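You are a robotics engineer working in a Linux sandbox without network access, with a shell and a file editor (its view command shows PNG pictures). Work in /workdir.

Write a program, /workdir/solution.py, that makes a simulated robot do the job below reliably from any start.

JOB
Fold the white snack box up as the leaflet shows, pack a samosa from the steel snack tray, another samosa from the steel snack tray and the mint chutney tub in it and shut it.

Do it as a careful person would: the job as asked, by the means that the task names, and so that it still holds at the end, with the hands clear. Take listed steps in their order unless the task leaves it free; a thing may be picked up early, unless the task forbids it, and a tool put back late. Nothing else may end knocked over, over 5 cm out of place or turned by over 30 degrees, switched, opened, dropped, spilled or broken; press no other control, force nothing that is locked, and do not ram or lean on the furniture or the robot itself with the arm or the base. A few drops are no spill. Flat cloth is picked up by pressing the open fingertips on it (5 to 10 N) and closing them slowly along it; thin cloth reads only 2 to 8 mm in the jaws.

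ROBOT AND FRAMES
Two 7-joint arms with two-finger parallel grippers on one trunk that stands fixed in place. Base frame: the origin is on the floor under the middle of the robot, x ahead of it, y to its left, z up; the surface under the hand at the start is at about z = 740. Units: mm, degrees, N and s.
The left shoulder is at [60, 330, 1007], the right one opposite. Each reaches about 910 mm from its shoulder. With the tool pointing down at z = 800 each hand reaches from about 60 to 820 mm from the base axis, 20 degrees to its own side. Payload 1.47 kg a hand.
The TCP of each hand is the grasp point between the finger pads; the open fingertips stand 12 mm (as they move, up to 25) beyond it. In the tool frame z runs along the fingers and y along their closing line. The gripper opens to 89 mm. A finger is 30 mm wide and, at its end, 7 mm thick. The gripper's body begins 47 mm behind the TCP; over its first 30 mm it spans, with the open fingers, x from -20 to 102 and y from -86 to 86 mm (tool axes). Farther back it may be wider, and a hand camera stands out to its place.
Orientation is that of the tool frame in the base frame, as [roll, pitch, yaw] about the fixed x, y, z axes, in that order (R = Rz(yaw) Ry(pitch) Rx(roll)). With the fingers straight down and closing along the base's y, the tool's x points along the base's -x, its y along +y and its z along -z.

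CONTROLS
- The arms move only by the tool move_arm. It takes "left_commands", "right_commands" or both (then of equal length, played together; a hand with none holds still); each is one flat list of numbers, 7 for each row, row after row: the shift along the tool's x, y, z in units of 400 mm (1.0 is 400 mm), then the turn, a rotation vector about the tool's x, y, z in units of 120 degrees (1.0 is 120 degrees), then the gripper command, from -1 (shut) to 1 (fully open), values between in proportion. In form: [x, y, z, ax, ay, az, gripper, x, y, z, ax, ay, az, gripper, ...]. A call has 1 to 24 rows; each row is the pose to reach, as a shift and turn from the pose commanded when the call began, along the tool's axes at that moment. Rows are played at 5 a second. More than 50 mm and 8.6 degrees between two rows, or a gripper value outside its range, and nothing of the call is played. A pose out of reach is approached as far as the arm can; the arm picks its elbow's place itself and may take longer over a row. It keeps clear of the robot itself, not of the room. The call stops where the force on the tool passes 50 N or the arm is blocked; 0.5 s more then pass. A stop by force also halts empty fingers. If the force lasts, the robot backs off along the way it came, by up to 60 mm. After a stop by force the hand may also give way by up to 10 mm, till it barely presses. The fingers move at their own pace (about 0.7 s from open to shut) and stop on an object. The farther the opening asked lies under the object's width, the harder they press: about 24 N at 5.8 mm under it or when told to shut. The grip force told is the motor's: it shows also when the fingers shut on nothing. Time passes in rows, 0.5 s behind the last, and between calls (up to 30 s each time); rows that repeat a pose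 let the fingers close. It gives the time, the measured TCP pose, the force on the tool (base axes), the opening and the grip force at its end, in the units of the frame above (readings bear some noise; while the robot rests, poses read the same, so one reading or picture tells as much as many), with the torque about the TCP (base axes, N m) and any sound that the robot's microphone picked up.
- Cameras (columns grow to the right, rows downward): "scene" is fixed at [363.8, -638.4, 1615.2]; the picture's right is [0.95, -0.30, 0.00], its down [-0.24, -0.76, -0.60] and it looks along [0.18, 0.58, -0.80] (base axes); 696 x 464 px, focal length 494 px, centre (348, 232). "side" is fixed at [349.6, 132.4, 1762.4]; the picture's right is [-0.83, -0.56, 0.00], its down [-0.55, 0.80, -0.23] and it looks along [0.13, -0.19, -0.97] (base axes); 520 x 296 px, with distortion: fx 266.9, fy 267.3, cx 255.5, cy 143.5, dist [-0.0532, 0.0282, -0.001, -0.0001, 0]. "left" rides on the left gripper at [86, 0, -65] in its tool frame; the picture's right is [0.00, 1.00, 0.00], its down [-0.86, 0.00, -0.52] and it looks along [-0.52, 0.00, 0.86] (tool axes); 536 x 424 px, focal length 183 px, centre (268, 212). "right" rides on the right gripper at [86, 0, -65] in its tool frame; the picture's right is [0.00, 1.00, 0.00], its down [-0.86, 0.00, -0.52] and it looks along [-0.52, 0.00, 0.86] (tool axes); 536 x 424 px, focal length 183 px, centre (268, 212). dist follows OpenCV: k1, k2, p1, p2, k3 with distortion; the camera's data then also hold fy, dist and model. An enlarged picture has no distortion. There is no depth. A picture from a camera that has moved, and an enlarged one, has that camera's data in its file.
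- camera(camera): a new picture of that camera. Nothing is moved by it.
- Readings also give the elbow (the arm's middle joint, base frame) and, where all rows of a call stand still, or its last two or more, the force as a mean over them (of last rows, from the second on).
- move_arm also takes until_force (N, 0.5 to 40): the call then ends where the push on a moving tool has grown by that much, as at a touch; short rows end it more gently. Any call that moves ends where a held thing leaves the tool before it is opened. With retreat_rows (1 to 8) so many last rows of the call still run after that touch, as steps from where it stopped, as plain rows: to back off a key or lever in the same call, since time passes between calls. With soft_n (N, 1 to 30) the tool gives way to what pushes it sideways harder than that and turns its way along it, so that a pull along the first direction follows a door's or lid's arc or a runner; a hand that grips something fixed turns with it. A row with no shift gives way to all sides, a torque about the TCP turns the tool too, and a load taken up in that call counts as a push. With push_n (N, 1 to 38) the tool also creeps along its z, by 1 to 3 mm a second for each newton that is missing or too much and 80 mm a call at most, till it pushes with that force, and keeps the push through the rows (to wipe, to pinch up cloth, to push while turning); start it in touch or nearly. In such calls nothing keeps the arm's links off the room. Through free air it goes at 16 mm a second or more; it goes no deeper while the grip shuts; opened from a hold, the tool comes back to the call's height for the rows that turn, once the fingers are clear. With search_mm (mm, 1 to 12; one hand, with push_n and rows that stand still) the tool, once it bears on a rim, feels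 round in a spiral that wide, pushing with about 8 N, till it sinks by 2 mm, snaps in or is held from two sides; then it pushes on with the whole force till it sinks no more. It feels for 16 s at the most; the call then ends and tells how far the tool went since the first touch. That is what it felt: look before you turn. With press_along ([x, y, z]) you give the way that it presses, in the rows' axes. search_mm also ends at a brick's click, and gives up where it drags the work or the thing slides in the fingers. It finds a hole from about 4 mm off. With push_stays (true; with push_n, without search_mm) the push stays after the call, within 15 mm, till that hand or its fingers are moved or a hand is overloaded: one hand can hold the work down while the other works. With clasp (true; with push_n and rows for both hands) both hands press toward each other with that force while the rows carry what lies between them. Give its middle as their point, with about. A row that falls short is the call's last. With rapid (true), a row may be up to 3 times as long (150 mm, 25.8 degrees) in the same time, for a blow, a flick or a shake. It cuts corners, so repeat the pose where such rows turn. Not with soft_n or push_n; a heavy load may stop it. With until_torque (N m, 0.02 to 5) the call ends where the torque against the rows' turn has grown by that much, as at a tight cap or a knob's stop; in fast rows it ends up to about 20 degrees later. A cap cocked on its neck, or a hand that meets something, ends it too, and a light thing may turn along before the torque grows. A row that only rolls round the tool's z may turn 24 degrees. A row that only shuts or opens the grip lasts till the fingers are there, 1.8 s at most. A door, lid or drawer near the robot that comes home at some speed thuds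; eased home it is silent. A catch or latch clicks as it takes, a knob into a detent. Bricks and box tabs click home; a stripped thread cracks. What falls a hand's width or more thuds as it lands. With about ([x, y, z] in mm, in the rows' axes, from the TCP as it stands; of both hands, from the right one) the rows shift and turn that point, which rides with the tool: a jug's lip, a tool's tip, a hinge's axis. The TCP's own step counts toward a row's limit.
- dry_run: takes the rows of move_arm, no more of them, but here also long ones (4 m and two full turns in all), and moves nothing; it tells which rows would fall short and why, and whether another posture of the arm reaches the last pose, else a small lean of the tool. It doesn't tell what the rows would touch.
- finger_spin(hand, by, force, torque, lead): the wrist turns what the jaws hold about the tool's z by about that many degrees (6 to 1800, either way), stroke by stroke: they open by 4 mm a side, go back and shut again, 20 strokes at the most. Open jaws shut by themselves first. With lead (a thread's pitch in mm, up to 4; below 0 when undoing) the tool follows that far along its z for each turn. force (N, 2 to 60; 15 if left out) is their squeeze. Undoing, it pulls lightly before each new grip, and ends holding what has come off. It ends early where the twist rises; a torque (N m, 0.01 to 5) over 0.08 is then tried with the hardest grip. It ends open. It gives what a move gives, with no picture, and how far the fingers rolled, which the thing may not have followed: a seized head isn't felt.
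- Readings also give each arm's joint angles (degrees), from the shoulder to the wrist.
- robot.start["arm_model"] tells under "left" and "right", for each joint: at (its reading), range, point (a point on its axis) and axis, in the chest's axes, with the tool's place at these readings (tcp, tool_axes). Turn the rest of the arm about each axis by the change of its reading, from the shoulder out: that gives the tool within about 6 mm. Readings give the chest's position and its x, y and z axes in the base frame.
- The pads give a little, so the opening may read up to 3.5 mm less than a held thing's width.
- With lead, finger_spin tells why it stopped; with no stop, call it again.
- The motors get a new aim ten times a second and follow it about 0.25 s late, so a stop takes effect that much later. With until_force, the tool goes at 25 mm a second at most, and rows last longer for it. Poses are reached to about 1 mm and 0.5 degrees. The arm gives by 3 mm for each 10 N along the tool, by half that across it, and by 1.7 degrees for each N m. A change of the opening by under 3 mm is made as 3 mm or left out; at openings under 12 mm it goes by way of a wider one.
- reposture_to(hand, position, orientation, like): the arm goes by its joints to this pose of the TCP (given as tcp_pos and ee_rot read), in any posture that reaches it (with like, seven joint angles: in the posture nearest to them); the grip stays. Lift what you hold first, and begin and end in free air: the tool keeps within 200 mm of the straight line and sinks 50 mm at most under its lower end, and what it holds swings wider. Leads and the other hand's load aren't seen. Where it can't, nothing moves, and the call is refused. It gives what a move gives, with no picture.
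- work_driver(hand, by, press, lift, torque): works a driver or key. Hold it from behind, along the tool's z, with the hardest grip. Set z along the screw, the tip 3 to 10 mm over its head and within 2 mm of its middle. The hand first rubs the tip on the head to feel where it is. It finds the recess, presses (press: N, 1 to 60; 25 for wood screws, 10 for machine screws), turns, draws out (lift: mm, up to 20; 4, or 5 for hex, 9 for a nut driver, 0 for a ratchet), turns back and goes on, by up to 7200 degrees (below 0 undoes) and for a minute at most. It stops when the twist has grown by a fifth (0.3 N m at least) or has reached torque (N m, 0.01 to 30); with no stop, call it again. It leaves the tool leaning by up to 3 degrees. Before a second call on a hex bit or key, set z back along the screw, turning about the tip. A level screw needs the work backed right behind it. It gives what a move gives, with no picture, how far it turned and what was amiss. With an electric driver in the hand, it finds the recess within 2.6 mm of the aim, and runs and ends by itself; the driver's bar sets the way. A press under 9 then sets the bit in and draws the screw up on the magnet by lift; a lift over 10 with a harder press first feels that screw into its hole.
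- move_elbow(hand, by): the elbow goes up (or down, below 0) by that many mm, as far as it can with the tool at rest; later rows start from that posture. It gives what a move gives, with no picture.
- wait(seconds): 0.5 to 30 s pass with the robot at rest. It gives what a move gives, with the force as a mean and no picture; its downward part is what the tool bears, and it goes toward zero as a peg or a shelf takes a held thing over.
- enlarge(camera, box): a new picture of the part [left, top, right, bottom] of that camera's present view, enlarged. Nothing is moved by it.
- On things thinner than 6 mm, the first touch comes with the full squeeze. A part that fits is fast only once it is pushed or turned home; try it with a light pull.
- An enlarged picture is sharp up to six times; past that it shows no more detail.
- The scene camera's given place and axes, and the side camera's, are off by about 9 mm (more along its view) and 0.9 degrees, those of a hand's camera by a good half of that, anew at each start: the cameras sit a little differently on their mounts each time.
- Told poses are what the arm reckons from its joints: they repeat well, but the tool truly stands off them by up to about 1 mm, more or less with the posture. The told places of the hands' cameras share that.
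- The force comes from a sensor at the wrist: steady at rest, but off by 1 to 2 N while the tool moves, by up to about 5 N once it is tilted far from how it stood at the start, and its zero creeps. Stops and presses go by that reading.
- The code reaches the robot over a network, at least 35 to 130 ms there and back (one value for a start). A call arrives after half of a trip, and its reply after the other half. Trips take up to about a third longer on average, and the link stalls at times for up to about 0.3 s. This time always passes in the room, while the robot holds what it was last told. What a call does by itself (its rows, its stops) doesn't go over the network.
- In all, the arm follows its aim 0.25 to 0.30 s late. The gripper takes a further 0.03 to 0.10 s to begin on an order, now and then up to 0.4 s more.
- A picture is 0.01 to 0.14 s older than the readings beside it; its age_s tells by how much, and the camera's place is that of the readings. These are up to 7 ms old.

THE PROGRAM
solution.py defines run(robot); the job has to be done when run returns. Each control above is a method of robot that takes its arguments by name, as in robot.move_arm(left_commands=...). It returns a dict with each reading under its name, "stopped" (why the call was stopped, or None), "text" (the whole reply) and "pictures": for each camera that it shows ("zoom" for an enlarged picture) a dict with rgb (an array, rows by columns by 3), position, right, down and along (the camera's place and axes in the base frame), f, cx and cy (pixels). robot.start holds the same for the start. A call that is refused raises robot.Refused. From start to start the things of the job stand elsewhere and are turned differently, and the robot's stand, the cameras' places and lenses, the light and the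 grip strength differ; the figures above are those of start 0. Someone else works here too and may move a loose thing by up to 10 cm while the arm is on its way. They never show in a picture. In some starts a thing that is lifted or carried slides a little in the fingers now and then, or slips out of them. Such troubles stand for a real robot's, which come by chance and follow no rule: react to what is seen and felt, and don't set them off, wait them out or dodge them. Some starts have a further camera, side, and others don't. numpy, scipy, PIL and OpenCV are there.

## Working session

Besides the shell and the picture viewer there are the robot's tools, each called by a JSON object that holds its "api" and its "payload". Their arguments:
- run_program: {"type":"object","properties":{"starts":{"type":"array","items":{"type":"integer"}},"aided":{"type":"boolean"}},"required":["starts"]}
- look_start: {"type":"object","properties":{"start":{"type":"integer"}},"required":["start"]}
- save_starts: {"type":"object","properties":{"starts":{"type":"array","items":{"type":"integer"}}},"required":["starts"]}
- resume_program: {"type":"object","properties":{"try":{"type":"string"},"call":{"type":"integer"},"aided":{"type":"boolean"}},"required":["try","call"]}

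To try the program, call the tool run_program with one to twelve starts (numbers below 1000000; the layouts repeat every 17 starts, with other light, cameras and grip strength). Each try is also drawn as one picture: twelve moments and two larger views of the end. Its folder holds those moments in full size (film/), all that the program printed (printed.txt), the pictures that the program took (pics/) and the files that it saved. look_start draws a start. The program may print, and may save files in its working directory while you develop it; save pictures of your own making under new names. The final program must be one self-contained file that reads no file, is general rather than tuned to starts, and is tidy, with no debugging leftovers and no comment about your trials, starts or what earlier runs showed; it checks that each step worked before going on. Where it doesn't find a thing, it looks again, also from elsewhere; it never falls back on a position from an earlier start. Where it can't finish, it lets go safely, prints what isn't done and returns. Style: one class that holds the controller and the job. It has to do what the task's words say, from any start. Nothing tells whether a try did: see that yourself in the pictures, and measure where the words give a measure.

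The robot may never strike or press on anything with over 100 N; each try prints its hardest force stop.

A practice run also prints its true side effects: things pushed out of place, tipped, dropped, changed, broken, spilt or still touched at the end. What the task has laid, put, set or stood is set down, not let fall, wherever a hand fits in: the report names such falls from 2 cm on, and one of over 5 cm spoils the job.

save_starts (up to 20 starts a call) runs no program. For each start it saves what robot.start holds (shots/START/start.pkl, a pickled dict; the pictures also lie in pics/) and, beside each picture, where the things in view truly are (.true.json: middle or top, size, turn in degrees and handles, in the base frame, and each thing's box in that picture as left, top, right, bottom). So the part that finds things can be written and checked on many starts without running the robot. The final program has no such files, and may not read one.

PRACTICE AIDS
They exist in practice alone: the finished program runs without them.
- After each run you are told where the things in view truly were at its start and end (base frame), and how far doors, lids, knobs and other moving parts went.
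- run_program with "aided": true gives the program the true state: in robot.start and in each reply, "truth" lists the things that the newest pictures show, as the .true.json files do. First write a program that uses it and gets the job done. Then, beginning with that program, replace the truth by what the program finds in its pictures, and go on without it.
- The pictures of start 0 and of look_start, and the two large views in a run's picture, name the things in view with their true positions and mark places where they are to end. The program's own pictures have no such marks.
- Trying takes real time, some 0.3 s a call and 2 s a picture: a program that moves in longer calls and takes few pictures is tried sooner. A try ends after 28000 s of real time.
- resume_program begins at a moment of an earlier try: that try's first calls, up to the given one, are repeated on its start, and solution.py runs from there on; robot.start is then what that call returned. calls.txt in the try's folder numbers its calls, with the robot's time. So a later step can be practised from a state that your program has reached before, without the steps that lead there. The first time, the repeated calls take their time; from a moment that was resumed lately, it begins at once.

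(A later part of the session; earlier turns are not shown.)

```bash
cd /workdir && cat src/p1.py src/p2.py
```

```text
"""Fold a snack box from its flat blank, pack two samosas and a chutney tub in it, and shut it.

Lengths are in mm, angles in degrees and forces in N. The box frame has its origin on the counter
under the middle of the floor, x toward the robot, y toward the lid and z up. Headings in that
frame count from x toward y.
"""
import re
from types import SimpleNamespace

import cv2
import numpy as np
from scipy import ndimage
from scipy.optimize import least_squares
from scipy.spatial.transform import Rotation

HANDS = ('left', 'right')
COUNTER = 740.0
UP = np.array([0.0, 0.0, 1.0])


def other_hand(hand):
    return HANDS[hand == 'left']


def vec(*values):
    return np.array(values, float)


def unit(v):
    return v / np.linalg.norm(v, axis=-1, keepdims=True)


def cos(angle):
    return np.cos(np.radians(angle))


def sin(angle):
    return np.sin(np.radians(angle))


def wrap(angle):
    return (angle + 180) % 360 - 180


def way(angle):
    """The level unit vector with this heading."""
    return vec(cos(angle), sin(angle), 0)


def heading(v):
    return np.degrees(np.arctan2(v[1], v[0]))


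def turn(axis, angle):
    return Rotation.from_rotvec(unit(np.asarray(axis, float)) * np.radians(angle)).as_matrix()


def tip_length(opening):
    """How far the fingertips stand beyond the TCP; they swing forward as they close."""
    return np.sqrt(55 ** 2 - (opening / 2 - 9) ** 2) - 30


ROUND = np.array([way(angle) for angle in range(0, 360, 6)])


def blank_panels():
    """The flat blank: name -> (parent, point on the crease, heading away from it, outline).

    The floor and the back wall both count from the counter, since either may lie on it while the other is tipped up.
    """
    def whole(*half):
        return list(half) + [(-x, y) for x, y in reversed(half)]

    panels = {
        'floor': (None, (0, 79.6), -90, whole((96, -79.6), (96, 79.6))),
        'front wall': ('floor', (0, -79.6), -90, whole((96, -79.6), (96, -135.8))),
        'wall top': ('front wall', (0, -135.8), -90, whole((94, -135.8), (94, -140.5))),
        'inner wall': ('wall top', (0, -140.5), -90, whole(
            (94, -140.5), (91, -193.8), (69, -193.8), (67, -196), (37, -196), (35, -193.8))),
        'back wall': (None, (0, 79.6), 90, whole((96, 79.6), (96, 135.6))),
        'lid': ('back wall', (0, 135.6), 90, whole((92.5, 135.6), (92.5, 287))),
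        'flap': ('lid', (0, 287), 90, whole((89, 287), (76.8, 336.8))),
    }
    ear = [(98, 77.2), (150.7, 77.2), (150.7, 116.3), (140.5, 136.3), (98, 136.3)]
    wing = [(92.5, 140), (100, 142), (112, 148.5), (123, 161), (135, 179), (141.8, 196), (141.8, 264.2), (92.5, 283.7)]
    for name, sx in (('near', 1), ('far', -1)):
        side = [(96, -77.2), (152, -77.2), (152, 77.2), (96, 77.2)]
        panels[f'{name} side'] = ('floor', (96 * sx, 0), 90 - 90 * sx, [(x * sx, y) for x, y in side])
        panels[f'{name} wing'] = ('lid', (92.5 * sx, 0), 90 - 90 * sx, [(x * sx, y) for x, y in wing])
        for end, sy in (('back', 1), ('front', -1)):
            panels[f'{name} {end} ear'] = (f'{name} side', (0, 77.2 * sy), 90 * sy, [(x * sx, y * sy) for x, y in ear])
    return panels


PANELS = blank_panels()
NAMES = list(PANELS)

# What the pictures are fitted to: the box's x, y and yaw, each crease's angle, each camera's mounting error,
# and how far each arm stands off the place that it reckons.
POSE = slice(0, 3)
CREASE = {name: 3 + i for i, name in enumerate(NAMES)}
FRONT = [CREASE['front wall'], CREASE['wall top'], CREASE['inner wall']]
LID = [CREASE['back wall'], CREASE['lid']]
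TIP = [CREASE['floor'], CREASE['back wall']]
MOUNT = {'left': slice(-16, -10), 'right': slice(-10, -4)}
OFFSET = {'left': [-4, -3], 'right': [-2, -1]}
STATE_SIZE = 3 + len(NAMES) + 16


def panel_chart():
    """A map of the flat blank, two cells a mm, that holds each panel's number (-1 off the card)."""
    chart = np.full((1200, 1200), -1, np.int16)
    for i, name in enumerate(NAMES):
        cells = (np.array(PANELS[name][3]) + (300, 230)) * 2
        cv2.fillPoly(chart, [np.round(cells * 8).astype(np.int32)], i, shift=3)
    return chart


CHART = panel_chart()


def panel_at(points):
    cells = np.clip(np.round((points[..., :2] + (300, 230)) * 2), 0, 1199).astype(int)
    return CHART[cells[..., 1], cells[..., 0]]


def edge_samples():
    """Points along every panel's outline, with the outward normal, and whether the card is cut there or which crease it is."""
    rows = []
    for i, name in enumerate(NAMES):
        outline = np.array(PANELS[name][3], float)
        sense = np.sign(cv2.contourArea(outline.astype(np.float32), oriented=True))
        for a, b in zip(outline, np.roll(outline, -1, axis=0)):
            count = int(np.linalg.norm(b - a) / 6)
            dx, dy = unit(b - a) * sense
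            rows += [(i, *(a + (b - a) * (k + 0.5) / count), 1, dy, -dx, 0) for k in range(count)]
    rows = np.array(rows)
    panel, point, normal = rows[:, 0].astype(int), rows[:, 1:4], rows[:, 4:7]
    neighbour = panel_at(point + 0.9 * normal)
    crease = CREASE['floor'] + np.maximum(panel, neighbour)
    return SimpleNamespace(panel=panel, point=point, normal=normal, cut=neighbour < 0, crease=crease)


EDGES = edge_samples()


def folded(state):
    """Each panel's rotation and shift from the flat blank to the box frame."""
    rotations, shifts = {None: np.eye(3)}, {None: np.zeros(3)}
    for name, (parent, point, away, _) in PANELS.items():
        pivot, fold = vec(*point, 1), turn(way(away - 90), state[CREASE[name]])
        rotations[name] = rotations[parent] @ fold
        shifts[name] = shifts[parent] + rotations[parent] @ (pivot - fold @ pivot)
    return np.array([rotations[name] for name in NAMES]), np.array([shifts[name] for name in NAMES])


def pixels(image, uv):
    """The image's values at these (column, row) places, interpolated."""
    flat = uv.reshape(-1, 2).astype(np.float32)
    padded = np.resize(flat, (len(flat) // 512 + 1, 512, 2))
    values = cv2.remap(image, padded, None, cv2.INTER_LINEAR, borderMode=cv2.BORDER_REPLICATE)
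    return values.reshape(-1, *image.shape[2:])[:len(flat)].reshape(uv.shape[:-1] + image.shape[2:])


def signed_distance(mask):
    return ndimage.distance_transform_edt(mask) - ndimage.distance_transform_edt(~mask)


MAP_CELL = 4
MAP = np.dstack(np.meshgrid(np.arange(100, 1000, MAP_CELL), np.arange(-800, 700, MAP_CELL), COUNTER, indexing='ij'))


def stage_needs():
    """What each stage of the job asks of the place where the box lies, in the box frame.

    hold: which hand pins the card, at what y, with what force and lean.
    front, lid: where that hand's wrist goes, as (x, y, the camera's heading).
    clear: circles (x, y, radius) that the fingers need free. firm: the same, where they bear on the counter.
    raises: the panels that no longer lie on the counter after it.
    """
    on_floor, on_lid = (0, -55, -90), (0, 73, -90)
    ears = [(x, y) for x in (-125, 125) for y in (60, 160)]
    stages = {
        'sides': dict(
            hold=('front', -70, 24, 0), front=[on_floor], lid=[(167, 5, 180), (110, 5, 180), (-135, 35, 180)],
            clear=[(-174, 10, 24), (174, 10, 24)], firm=[(157, 5, 10)], raises=('side', ' ear')),
        'back ears': dict(
            hold=('front', -70, 24, 0), front=[on_floor], lid=[(x, y, 90) for x, y in ears],
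            clear=[(-125, 150, 28), (125, 150, 28)]),
        'front ears': dict(
            hold=('lid', 70, 24, 0), front=[(x, -y, -90) for x, y in ears], lid=[(0, 55, 90)],
            clear=[(-125, -150, 28), (125, -150, 28)]),
        'front wall': dict(
            hold=('lid', 70, 24, 0), front=[(0, -210, -90), (0, -50, -90), (0, -30, 180), (170, -77, 180)], lid=[(0, 55, 90)],
            clear=[(0, -218, 26)], firm=[(0, -199, 12)], raises=('front wall', 'wall top', 'inner wall')),
        'back wall': dict(front=[(0, -77, 180), (0, -195, 180)], lid=[(0, 437, 90), (0, 210, 90)], clear=[(0, 365, 26)]),
        'flap': dict(
            hold=('front', 152, 30, 20), front=[on_lid], lid=[(0, 352, 90), (0, 255, 90)],
            clear=[(0, 360, 26)], firm=[(0, 342, 12)], raises=('flap',)),
        'far wing': dict(
            hold=('front', 152, 30, 20), front=[on_lid], lid=[(-130, 250, 180)], clear=[(-164, 250, 24)], raises=('far wing',)),
        'near wing': dict(
            hold=('front', 152, 30, 20), front=[on_lid], lid=[(157, 250, 180), (100, 250, 180)],
            clear=[(164, 250, 24)], firm=[(147, 250, 10)], raises=('near wing',)),
        'packing': dict(front=[(-46, 14, 180), (46, 14, 180)]),
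        'lid': dict(front=[(0, -170, -90), (0, -100, -90)], lid=[(0, 440, 90), (0, 10, 90)], clear=[(0, 330, 30), (0, 425, 35)]),
    }
    needs, lying = {}, list(NAMES)
    for stage, given in stages.items():
        corners = np.concatenate([PANELS[name][3] for name in lying])
        along = EDGES.point[EDGES.cut & np.isin(EDGES.panel, [NAMES.index(name) for name in lying])][::5, :2]
        card = np.unique(np.round(np.concatenate([corners, along]) / 6) * 6, axis=0)
        needs[stage] = SimpleNamespace(
            hold=given.get('hold'), card=np.column_stack([card, np.full(len(card), 4)]),
            **{key: np.array(given.get(key, []), float).reshape(-1, 3) for key in ('front', 'lid', 'clear', 'firm')})
        lying = [name for name in lying if not name.endswith(given.get('raises', ()))]
    return needs


NEEDS = stage_needs()

# Panels that are pried off the counter and bent past their angle, since card springs back: the place on the crease,
# how far along it the blade moves on, the panel's length, how far it is first bent, and the angles it may rest at.
FOLDS = {
    'near side': ((96, 5), 45, 56, 159, (86, 92)),
    'far side': ((-96, 5), 45, 56, 157.5, (86, 92)),
    'flap': ((0, 287), 0, 49.8, 146, (80, 89)),
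    'far wing': ((-92.5, 250), 0, 49.3, 164, (92, 99)),
    'near wing': ((92.5, 250), 0, 49.3, 164, (92, 99)),
}
SLOTS = (('samosa', (46, 14)), ('samosa', (-46, 14)), ('chutney tub', (0, -24)))


class Trouble(Exception):
    """A step could not be done."""


class Packer:
    """The controller of both arms and the job."""

    def __init__(self, robot):
        self.robot = robot
        self.reading = robot.start
        chest = np.array(robot.start['chest position'], float)
        self.shoulder = {hand: chest + robot.start['arm_model'][hand]['point'][0] for hand in HANDS}
        self.aim = {hand: (*self.measured(hand), 89) for hand in HANDS}
        self.rest_force = {hand: np.zeros(3) for hand in HANDS}
        self.clicks = 0
        self.arms_met = False
        self.state = np.zeros(STATE_SIZE)
        self.handedness = 1
        self.hands = {}
        self.tint = {}
        self.to_edge = self.to_things = self.to_tray = self.tray = self.supply = None
        self.holding = self.carrying = None

    # ------------------------------------------------------------------ readings and moves

    def note(self, reply):
        if 'left_tcp_pos' in reply:
            self.reading = reply
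        self.clicks += sum(line.count('click') for line in reply['text'].splitlines() if line.startswith('heard'))
        self.arms_met |= 'meet the other arm' in reply['text']
        return reply

    def measured(self, hand):
        return (np.array(self.reading[f'{hand}_tcp_pos'], float),
                Rotation.from_euler('xyz', self.reading[f'{hand}_ee_rot'], degrees=True).as_matrix())

    def sync(self, hand):
        self.aim[hand] = (*self.measured(hand), self.aim[hand][2])

    def tare(self, hand):
        self.rest_force[hand] = np.array(self.reading[f'{hand}_force'], float)

    def felt(self, hand):
        """The force on the tool since it was last tared, in base axes."""
        return self.reading[f'{hand}_force'] - self.rest_force[hand]

    def wait(self, seconds):
        self.note(self.robot.wait(seconds=seconds))

    def rows(self, paths, step):
        """Cut paths of (position, rotation, opening) into rows; a None keeps what was there before."""
        rows, last = {hand: [] for hand in paths}, {hand: self.aim[hand] for hand in paths}
        for i in range(max(map(len, paths.values()))):
            legs = {}
            for hand, path in paths.items():
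                goal = [old if new is None else new for old, new in zip(last[hand], path[min(i, len(path) - 1)])]
                legs[hand] = (last[hand], goal, Rotation.from_matrix(last[hand][1].T @ goal[1]).as_rotvec(degrees=True))
                last[hand] = goal
            need = max(max(np.linalg.norm(b[0] - a[0]) / step, np.linalg.norm(spin) / 8.4) for a, b, spin in legs.values())
            count = max(1, int(np.ceil(need - 1e-6)))
            for hand, (a, b, spin) in legs.items():
                for f in np.arange(1, count + 1) / count:
                    rotation = a[1] @ Rotation.from_rotvec(spin * f, degrees=True).as_matrix()
                    rows[hand].append((a[0] + (b[0] - a[0]) * f, rotation, a[2] + (b[2] - a[2]) * f))
        return rows

    def encode(self, hand, rows):
        origin, axes, _ = self.aim[hand]
        numbers = []
        for position, rotation, opening in rows:
            spin = Rotation.from_matrix(axes.T @ rotation).as_rotvec(degrees=True)
            numbers += [*((position - origin) @ axes / 400), *(spin / 120), np.clip(opening / 44.5 - 1, -1, 1)]
        return [float(n) for n in numbers]

    def play(self, paths, step=45, **options):
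        """Move the hands along their paths, by at most step mm a row. Gives why they stopped early, or None."""
        rows, resumes = self.rows(paths, step), 12
        while total := len(next(iter(rows.values()))):
            count = int(np.ceil(total / np.ceil(total / 24)))
            commands = {f'{hand}_commands': self.encode(hand, rows[hand][:count]) for hand in rows}
            reply = self.note(self.robot.move_arm(**commands, **options))
            stopped = reply['stopped']
            for hand in rows:
                self.aim[hand] = rows[hand][count - 1]
                miss = np.linalg.norm(self.measured(hand)[0] - self.aim[hand][0])
                short = 'short' in reply['text'] and miss > 6 and not stopped
                if stopped or short or 'push_n' in options:
                    self.sync(hand)
                if short and 'push_n' not in options:
                    raise Trouble(f'the {hand} arm fell short of its pose')
            if stopped and 'left the tool' in stopped and not self.carrying and resumes:
                played = min(int(re.search(r'\d+', stopped).group()), total - 1)
                rows, resumes = self.rows({hand: rest[played:] for hand, rest in rows.items()}, step), resumes - 1
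                continue
            if stopped and ('left the tool' in stopped or 'until_force' in options):
                return stopped
            if stopped:
                raise Trouble(stopped)
            rows = {hand: rest[count:] for hand, rest in rows.items()}
        return None

    def move(self, hand, path, step=45, **options):
        return self.play({hand: path}, step, **options)

    def press(self, hand, force, direction=-UP, rows=6, opening=None, **options):
        """Bear on something with this force."""
        along = [float(v) for v in direction @ self.aim[hand][1]]
        return self.move(hand, [(None, None, opening)] * rows, push_n=force, press_along=along, **options)

    def settle(self, hand, path):
        """Move into free air and rest there. A press leaves the robot's own aim deeper than the tool, so take it afresh."""
        self.move(hand, path + [(None, None, None)])
        goal = self.aim[hand]
        self.sync(hand)
        if np.linalg.norm(self.aim[hand][0] - goal[0]) > 3:
            self.move(hand, [goal])

    def within_reach(self, hand, position, fingers=-UP, least=0):
        """The nearest place at the same height that the arm reaches, with the fingers pointing this way."""
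        wrist = position - 247 * fingers - self.shoulder[hand]
        out = wrist * (1, 1, 0)
        return position - out + unit(out) * np.clip(np.linalg.norm(out), least, 66 + np.sqrt(644 ** 2 - wrist[2] ** 2))

    def way_up(self, hand, height):
        """A path straight up to this height over the counter, that bends in where the arm is too short for that."""
        (x, y, z), axes, _ = self.aim[hand]
        levels = np.linspace(z, max(z, COUNTER + height), 3)[1:]
        return [(self.within_reach(hand, vec(x, y, level), axes[:, 2]), None, None) for level in levels]

    def rise(self, hand, height):
        self.settle(hand, self.way_up(hand, height))

    def twist(self, hand, position, rotation):
        """How far the wrist is turned from having its camera away from the shoulder, and the tool's tilt."""
        tilt = Rotation.align_vectors([rotation[:, 2]], [-UP])[0]
        return wrap(heading(tilt.inv().apply(rotation[:, 0])) - heading(position - self.shoulder[hand])), tilt.as_rotvec()

    def route(self, hand, goal, height):
        """A path up, across and gently down, on which the wrist turns the way that keeps it off its stop."""
        start = self.aim[hand]
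        a, b = (vec(*pose[0][:2], max(pose[0][2], COUNTER + height)) for pose in (start, goal))
        (twist_a, tilt_a), (twist_b, tilt_b) = self.twist(hand, *start[:2]), self.twist(hand, *goal[:2])
        path = self.way_up(hand, height)
        for f in (1 / 3, 2 / 3, 1):
            position = a + (b - a) * f
            level = self.tool_axes(heading(position - self.shoulder[hand]) + twist_a + (twist_b - twist_a) * f)
            axes = Rotation.from_rotvec(tilt_a + (tilt_b - tilt_a) * f).as_matrix() @ level
            path.append((self.within_reach(hand, position, axes[:, 2]), axes, start[2] + (goal[2] - start[2]) * f))
        return path + [(goal[0] + UP * gap, *goal[1:]) for gap in (30, 15, 6, 0) if gap == 0 or goal[0][2] + gap < b[2]]

    def travel(self, hand, goal, height=125):
        return self.move(hand, self.route(hand, goal, height))

    def reposture(self, hand, position, rotation, swivel=0):
        """Go to a pose in free air by the joints, with the elbow up over the line to the tool, or swivelled out."""
        sign = -1 if hand == 'left' else 1
        out = position - self.shoulder[hand]
        shoulder, elbow = (np.interp(np.hypot(*out[:2]), (300, 660), ends) for ends in ((-10, 50), (165, 75)))
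        twist = self.twist(hand, position, rotation)[0]
        like = vec(sign * heading(out), shoulder, 0, elbow, 0, 180 - shoulder - elbow, -sign * twist)
        like += swivel * vec(-0.85, 0, 1, 0, -0.9, 0, 0.55)
        self.note(self.robot.reposture_to(
            hand=hand, position=[float(v) for v in position], like=[float(v) for v in like],
            orientation=[float(v) for v in Rotation.from_matrix(rotation).as_euler('xyz', degrees=True)]))
        self.sync(hand)

    @staticmethod
    def tool_axes(camera_heading, nod=0):
        """Fingers down, the camera toward this heading (base frame); a nod leans the hand toward its camera."""
        x, z = way(camera_heading) * cos(nod) - UP * sin(nod), -UP * cos(nod) - way(camera_heading) * sin(nod)
        return np.column_stack([x, np.cross(z, x), z])

    # ------------------------------------------------------------------ poses about the box

    def place(self, x, y, z):
        origin, axes = self.frame()
        return origin + axes @ vec(x, y, z)

    def in_box(self, points):
        origin, axes = self.frame()
        return (points - origin) @ axes

    def direction(self, angle):
        return self.frame()[1] @ way(angle)

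    def between(self, at, camera, opening, nod=0):
        """The pose with the point midway between the fingertips at this place of the box frame."""
        axes = self.tool_axes(heading(self.direction(camera)), nod)
        return self.place(*at) - axes[:, 2] * tip_length(opening), axes, opening

    def pad(self, at, toward, camera, opening, lean=0):
        """The pose with the tip of one pad, the one toward this heading, at this place; a lean dips that pad."""
        side = self.direction(toward)
        axes = turn(np.cross(UP, side), lean) @ self.tool_axes(heading(self.direction(camera)))
        side = side * cos(lean) - UP * sin(lean)
        return self.place(*at) - side * opening / 2 - axes[:, 2] * tip_length(opening), axes, opening

    def blade(self, at, push, camera, lean=0, opening=16):
        """The pose with the leading corners of the fingertips' narrow sides at this place; it leans the way it pushes."""
        sign = np.sign(cos(camera - push))
        position, axes, _ = self.between(at, camera, opening, lean * sign)
        return position - axes[:, 0] * 15 * sign, axes, opening
```

```bash
cd /workdir && cat src/p6.py
```

```text
    # ------------------------------------------------------------------ folding

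    def beside(self, crease, away, camera):
        """Poses of a blade that works on a panel: by its distance beyond the crease, its height, lean and shift along y."""
        def at(beyond, z, lean=0, shift=0, push=away + 180):
            return self.blade(vec(crease[0], crease[1] + shift, z) + beyond * way(away), push, camera, lean)
        return at

    def pry(self, hand, at, away, length, top):
        """Press against a flat panel's cut edge and swing it up by friction. Gives how far out of place the edge was met."""
        inward = -self.direction(away)
        self.travel(hand, at(length + 5, 4, 12))
        for _ in range(6):
            self.tare(hand)
            self.move(hand, [at(length + 5, -4, 12)], 1, until_force=2.5)
            self.press(hand, 5, inward, rows=7)
            offset = self.measured(hand)[0] - at(length, 0, 12)[0]
            error, ground = -offset @ inward, offset[2]
            arc = [at(error + (length - 2) * cos(a), ground + (length - a / 22.5) * sin(a), 12) for a in range(0, top + 1, 5)]
            caught = abs(error) < 6
            for part, step in ((arc[:4], 1.2), (arc[4:], 2)):
                if caught:
                    self.move(hand, part, step)
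                    caught = -self.felt(hand) @ inward > 1
            height = self.measured(hand)[0][2] - at(0, 0, 12)[0][2]
            if caught:
                self.move(hand, [at(length * cos(top) + 10, height, 12), at(length + 5, height - 5, 12)], 8)
                self.settle(hand, [at(length + 5, 10, 12)])
                return error - 0.8
            self.move(hand, [at(length + 9, height + 3, 12)], 8)
            self.settle(hand, [at(length + 7, 6, 12)])
            self.move(hand, [at(length + 5, 4, 12)])
        raise Trouble('a panel could not be pried off the counter')

    def fold(self, name):
        """Fold a side, a wing or the flap so that it rests at its angle."""
        crease, shift, length, top, (low, high) = FOLDS[name]
        hand, away, target = self.hands['lid'], PANELS[name][2], (low + high) / 2
        at = self.beside(crease, away, 90 if name == 'flap' else 180)
        view_at = 100 if 'side' in name else 262
        changing = [name] + [other for other in NAMES if PANELS[other][0] == name]
        self.inspect(hand, view_at, *changing)
        bent = False
        for _ in range(6):
            rest = self.angle(name)
            if low <= rest <= high:
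                return
            if rest > high:
                self.travel(hand, at(-28, length - 8, 0, shift, away))
                self.move(hand, [at((length - 4) * cos(target) - 1, length - 8, 0, shift, away)], 4)
                self.wait(1)
                self.move(hand, [at(-20, length - 8, 0, shift, away)], 8)
                low = FOLDS[name][4][0] - 2
            else:
                if rest < 60:
                    error = self.pry(hand, at, away, length, 30) if rest < 12 else 0
                    if rest >= 12:
                        self.travel(hand, at(length + 5, 10, 12))
                    self.move(hand, [at(length + 2, 2, 12, shift / 3)], 8)
                    arc = [(error + 0.5 + length * cos(a), length * sin(a) - 12, np.interp(a, (25, 60), (12, 4)))
                           for a in range(15, 61, 5)]
                    self.move(hand, [at(*point, shift / 3) for point in arc], 3)
                else:
                    self.travel(hand, at(length * cos(rest) + 14, 0.64 * length, 4, shift))
                    top = min(top + (target - rest) * 1.3 * bent, 174)
                reach = 0.67 * length
                path = [at(beyond * length, z * length, 0, shift)
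                        for beyond, z in ((0.25, 0.64), (0, 0.6), (-0.43, 0.52), (-0.6, 0.4))]
                deepest = at(-reach, 1 - (1 + reach * sin(top)) / cos(top), 0, shift)
                self.move(hand, path + [deepest], 7)
                self.wait(3)
                for _ in range(4):
                    held_off = self.measured(hand)[0][2] - deepest[0][2]
                    if held_off > 1:
                        self.move(hand, [(self.aim[hand][0] - UP * min(held_off / 2, 2.5), None, None)], 1)
                    self.wait(1.5)
                    if held_off <= 1:
                        break
                self.move(hand, path[:1:-1] + [at(-6, 0.62 * length, 0, shift), at(29, length + 10, 4, shift)], 15)
                bent = True
            self.state[[CREASE[other] for other in changing]] = [target] + [-28] * (len(changing) - 1)
            self.inspect(hand, view_at, *changing)
        raise Trouble(f'the {name} would not stay at its angle')

    def turn_ear(self, side, end):
        """Turn an ear in, and squeeze it toward its side wall so that it stays there."""
        name, sx, sy = f'{side} {end} ear', 1 if side == 'near' else -1, 1 if end == 'back' else -1
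        hand, gap = self.hands['lid' if end == 'back' else 'front'], 22.5

        def at(x, y, z, opening):
            return self.pad((sx * x, sy * y, z), 90 + 90 * sx, 90 * sy, opening)

        self.inspect(hand, 100 * sy, name)
        for attempt in range(4):
            rest = self.angle(name)
            if 86 <= rest <= 104:
                return
            if rest < 20:
                self.travel(hand, at(72, 124, 10, 60 + max(0, -rest - 25)), 100)
                self.move(hand, [at(38, 124, 10, 60), at(24, 120, 10, 60), at(12, 112, 10, 60)], 10)
                self.move(hand, [at(30, 135, 14, 60), at(35, 160, 20, 50), at(105, 158, 32, 30), at(100, 132, 32, 30)], 25)
            else:
                self.travel(hand, at(103, 145, 32, 30), 100)
                gap = max(gap - (90 - rest) * 1.4 * (attempt > 0 and rest > 70), 12)
            path = [at(106 - 36 * sin(a), 92 + 36 * cos(a), 32, 24 + a / 5) for a in range(30, 91, 15)]
            self.move(hand, path + [at(68, 80, 32, 32), at(69, 62, 32, 28), at(97 - gap, 50, 32, gap)], 10)
            self.wait(4)
            self.move(hand, [at(68, 60, 32, 29), at(68, 80, 32, 29), at(68, 96, 40, 29), at(68, 100, 70, 29)], 15)
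            self.state[CREASE[name]] = 90
            self.inspect(hand, 100 * sy, name)
        raise Trouble(f'the {name} would not stay turned in')

    @staticmethod
    def on_inner_wall(wall, hook, distance):
        """The y and z of a point on the inner wall's outer face, with the front wall raised and the rest hooked over."""
        def out(angle):
            return vec(-cos(angle), sin(angle))

        top = np.interp(hook, (0, 30, 90, 165), (0, 13, 14, 90))
        return vec(-79.6, 1) + 56.2 * out(wall) + 4.7 * out(wall + top) + distance * out(wall + hook) + out(wall + hook - 90)

    def raise_front(self, hand):
        """Pry up the inner wall, and push on it till the front wall has risen with it."""
        at = self.beside((0, -137.5), -90, -90)
        error = self.pry(hand, at, -90, 56, 60)

        def blade(y, z):
            return at(error - 137.5 - y, z)

        self.move(hand, [blade(-198, 8)], 8)
        self.move(hand, [blade(*(self.on_inner_wall(0, hook, 53) - (0.5, 14))) for hook in range(25, 76, 10)], 3)
        keys = [(0, 75), (5, 90), (40, 92), (78, 92)]
        angles = np.concatenate([np.linspace(a, b, 5)[1:] for a, b in zip(keys, keys[1:])])
        self.move(hand, [blade(*self.on_inner_wall(wall, hook, 39)) for wall, hook in angles], 5)
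        self.wait(3)
        self.move(hand, [blade(-75, 80), blade(-110, 85), blade(-150, 75)], 10)
        self.state[FRONT] = 42, 2, 46

    def roll_front(self, hand):
        """Roll the inner wall over the ears with one finger while the other backs the front wall, and pinch both together."""
        def pose(wall, hook):
            total = wall + hook
            y, z = self.on_inner_wall(wall, hook, 32) - vec(6, 1.5) * np.interp(total, (185, 200), (1, 0))
            lean = np.interp(total, (210, 260), (-20, 0))
            behind = -79.6 - 56.2 * cos(wall) - np.interp(total, (160, 195), (18, 1.5))
            return self.pad((0, y, z), 90, 180, 40 if total < 120 else max(0, (y - behind) / cos(lean)), lean)

        hooked = self.angle('wall top') + self.angle('inner wall')
        keys = [(44, 51), (60, 75), (75, 92), (85, 100), (90, 110), (90, 125), (90, 140), (90, 155), (90, 170)]
        keys = [(wall, max(hook, min(hooked, 170 - wall) * (hooked > 70))) for wall, hook in keys]
        first = pose(*keys[0])
        self.travel(hand, (first[0] - 33 * (self.direction(90) * sin(sum(keys[0])) + UP * cos(sum(keys[0]))), *first[1:]), 100)
        self.move(hand, [first], 6)
        self.state[FRONT] = 52, 44, 70
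        self.tare(hand)
        for a, b in zip(keys, keys[1:]):
            self.move(hand, [pose(*angles) for angles in np.linspace(a, b, 5)[1:]], 4)
            if np.linalg.norm(self.felt(hand)) > 25:
                raise Trouble('the inner wall has caught on something')
        self.move(hand, [self.between((0, -77, 24), 180, 0)] * 3, 3)

    def lock_front(self, hand):
        """Push the wall's top down with the crook of the fingers till both tabs click into the floor.

        The hand leans, so that the inner pad guides the wall; a pinch under little load draws tabs that miss over their slots.
        """
        def at(z):
            return self.swung(self.between((0, -78.5, z), 180, 12, -42), (0, -78.5, z + 40), UP, way(90), 7)

        self.move(hand, [self.between((0, -77, 24), 180, 12)] * 3 + [at(30)])
        self.move(hand, [at(23)], 3)
        for force, opening in ((8, 12), (18, 12), (28, 12), (8, 0), (30, 12), (5, 0), (34, 12), (3, 0), (38, 12)):
            self.press(hand, force, opening=opening, push_stays=True)
            if self.clicks >= 2 and force > 20:
                break
        self.move(hand, [(self.aim[hand][0] + 10 * UP, None, 30)] * 3)
        self.rise(hand, 110)

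    def fold_front(self):
        hand = self.hands['front']
        self.inspect(hand, -100)
        for _ in range(5):
            if self.angle('front wall') > 80:
                return
            if self.angle('front wall') < 20:
                self.raise_front(hand)
            else:
                self.clicks = 0
                self.roll_front(hand)
                self.lock_front(hand)
                if self.clicks >= 2:
                    self.state[FRONT] = 90, 89, 91
                    return
            self.inspect(hand, -130, 'front wall', 'inner wall')
        raise Trouble('the front wall would not lock')

    def swung(self, pose, pivot, start, toward, angle):
        """A pose turned about a point of the box frame, in the sense from one of its directions toward another."""
        axes, centre = self.frame()[1], self.place(*pivot)
        rotation = turn(np.cross(axes @ start, axes @ toward), angle)
        return centre + rotation @ (pose[0] - centre), rotation @ pose[1], pose[2]

    def behind_lid(self, angle, length=208):
        """The blade's pose for pushing the lid from behind; from 90 degrees on the back wall stands and the lid swings alone."""
        def out(angle):
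            return vec(0, cos(angle), sin(angle))

        if angle < 60:
            point = vec(0, 79.6, 1) + length * out(angle) - 24 * out(60)
        else:
            beyond = length - np.interp(angle, (90, 180), (81, 87))
            point = vec(0, 79.6, 1) + 56 * out(min(angle, 90)) + beyond * out(angle) + out(angle - 90)
        return self.blade(np.maximum(point, (0, -np.inf, 18)), -90, 90, np.interp(angle, (168, 180), (-30, -10)))

    def raise_back(self):
        """Tilt the box by its front wall, so that the other hand gets behind the flat lid, and push the back wall upright."""
        hand, holder = self.hands['lid'], self.hands['front']
        self.pinch_front()
        self.inspect(hand, 262)
        grip, outside = self.aim[holder], self.blade((0, 352, 70), -90, 90, -10)
        self.travel(hand, outside, 190)
        tilt = max(24 - self.angle('back wall'), 0)
        tilts = [self.swung(grip, (0, -80.6, 0), way(90), UP, angle) for angle in np.linspace(0, tilt, 5)]
        self.move(holder, tilts, 4)
        path = [self.behind_lid(angle, 257) for angle in np.linspace(25, 99, 16)]
        self.move(hand, path[:1], 12)
        self.move(holder, tilts[::-1], 3)
        self.move(hand, path, 12)
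        self.wait(3)
        self.move(hand, path[::-1] + [outside], 20)
        self.state[CREASE['back wall']] = 32
        self.release()
        self.park(hand)
        self.inspect(holder, 20, 'back wall')
        if self.angle('back wall') < 20:
            raise Trouble('the back wall has not risen')

    def swing_lid(self):
        """Swing the lid over. The other hand keeps the box from sliding, then turns the flap in behind the front wall."""
        hand, guide = self.hands['lid'], self.hands['front']

        def in_front(y, z):
            return self.blade((0, y, z), 90, -90, -18, 40)

        self.travel(guide, in_front(-100, 75))
        if not self.still_there(guide) or self.move(guide, [in_front(-100, 40)], 5, until_force=4):
            raise Trouble('the box has moved')
        self.move(guide, [in_front(-81, 40)], 8)
        self.travel(hand, self.blade((0, 305, 18), -90, 90, -30), 190)
        self.tare(hand)
        self.move(hand, [self.behind_lid(angle) for angle in range(10, 146, 5)], 16)
        self.move(guide, [in_front(-115, 42), in_front(-115, 84)], 20)
        self.state[LID] = 48, 42
        for angle, y, z in ((150, -115, 84), (158, -115, 84), (158, -65, 84), (162, -67.5, 74), (166, -69.5, 66)):
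            self.play({hand: [self.behind_lid(angle)], guide: [in_front(y, z)]}, 5)
            if np.linalg.norm(self.felt(hand)) > 10:
                self.move(hand, [self.behind_lid(a) for a in range(angle, 9, -5)], 16)
                raise Trouble('the lid has caught on something')
        self.move(guide, [in_front(-85, 72), in_front(-170, 90)], 15)

    def shut(self):
        """Bring the lid down, press it home and see that it stays there."""
        hand, guide = self.hands['lid'], self.hands['front']
        self.swing_lid()
        for forces in ((5, 10, 18), (5, 12, 24)):
            self.move(hand, [self.behind_lid(angle) for angle in (172, 176, 180)], 8)
            for force in forces:
                self.press(hand, force, self.aim[hand][1][:, 2], push_stays=True)
            self.wait(5)
            self.move(hand, [self.behind_lid(angle) for angle in range(175, 135, -5)], 10)
            self.park(hand)
            self.wait(8)
            self.hover(guide, self.place(0, -130, 190), -90)
            view = self.photograph(guide)
            self.state[LID] = 89, 91
            if not self.locate(view) or self.search_crease(view, 'lid') < 45 or self.state[LID].sum() < 160:
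                break
            if self.state[LID].sum() > 175:
                return
            self.park(guide)
            self.travel(hand, self.behind_lid(150), 150)
        self.state[LID] = 48, 42
        raise Trouble('the lid has sprung open')
```

```bash
cd /workdir && cat dev/mk3.py; ls dev src; ls runs/097_start153 | head -30; grep -n -i -A14 "stage front wall\|== front wall" runs/097_start153/printed.txt | head -80
```

```text
"""python3 dev/mk3.py [cheat] [stop=STAGE] [from=TRY:STAGE] [extra=file]"""
import sys,glob,pickle,zlib,base64,re,ast,numpy as np
src=''.join(open(f).read() for f in sorted(glob.glob('/workdir/src/p[1-9].py')))+open('/workdir/dev/h.py').read()
for a in sys.argv[1:]:
    k,_,v=a.partition('=')
    if k=='cheat': src+='\nCHEAT=True\n'
    if k=='stop': src+=f'\nSTOP={v.replace("_"," ")!r}\n'
    if k=='extra': src+='\n'+open('/workdir/dev/'+v).read()
    if k=='from':
        t,st,*at=v.split(':'); d=f'/workdir/runs/{t}'
        ck=pickle.load(open(f'{d}/ck_{st}.pkl','rb'))
        for key in list(ck):
            if key in('do','survey'): del ck[key]
        ck['reading']={k:v for k,v in ck['reading'].items() if k not in('pictures','truth')}
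        for key in('to_edge','to_things','to_tray'): ck[key]=ck[key].round(1).astype(np.float32)
        st=st.replace('_',' '); n=int(re.search(f'== {st} call (\\d+)',open(d+'/log.txt').read()).group(1))
        st=(at or [st])[0].replace('_',' '); src+=f'\nCHECKPOINT=({st!r},{n},{base64.b64encode(zlib.compress(pickle.dumps(ck))).decode()!r})\n'
        print('resume',t,'call',n)
ast.parse(src); open('/workdir/solution.py','w').write(src)
dev:
arm.json
e1.py
e10.py
e11.py
e12.py
e13.py
e14.py
e15.py
e16.py
e17.py
e18.py
e19.py
e2.py
e20.py
e21.py
e22.py
e23.py
e24.py
e25.py
e26.py
e27.py
e28.py
e3.py
e4.py
e5.py
e6.py
e7.py
e8.py
e9.py
ed.py
ev.py
final_v1.py
g1.py
g2.py
h.py
lib0.py
lib1.py
lk.sh
mk.sh
mk2.sh
mk3.py
off.py
ortho.py
outl.py
pk.py
plan.py
q1.py
q2.py
q3.py
q4.py
q5.py
q6.py
rep.py
s1.py
s2.py
s3.py
s4.py
summ.py
t1.py
t2.py
t3.py
t4.py
t5.py
t6.py
t7.py
t8.py
topv.py
tr.sh
x1.py
x2.py
x3.py
x4.py
x5.py

src:
end.py
p1.py
p2.py
p3.py
p4.py
p5.py
p6.py
p7.py
calls.txt
ck_back_ears.pkl
ck_back_wall.pkl
ck_far_wing.pkl
ck_flap.pkl
ck_front_ears.pkl
ck_front_wall.pkl
ck_lid.pkl
ck_near_wing.pkl
ck_packing.pkl
ck_sides.pkl
film
film.png
log.txt
pics
printed.txt
solution.py
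trace.txt
v0007.pkl
v0008.pkl
v0010.pkl
v0011.pkl
v0013.pkl
v0014.pkl
v0016.pkl
v0017.pkl
v0030.pkl
v0033.pkl
v0044.pkl
v0055.pkl
```

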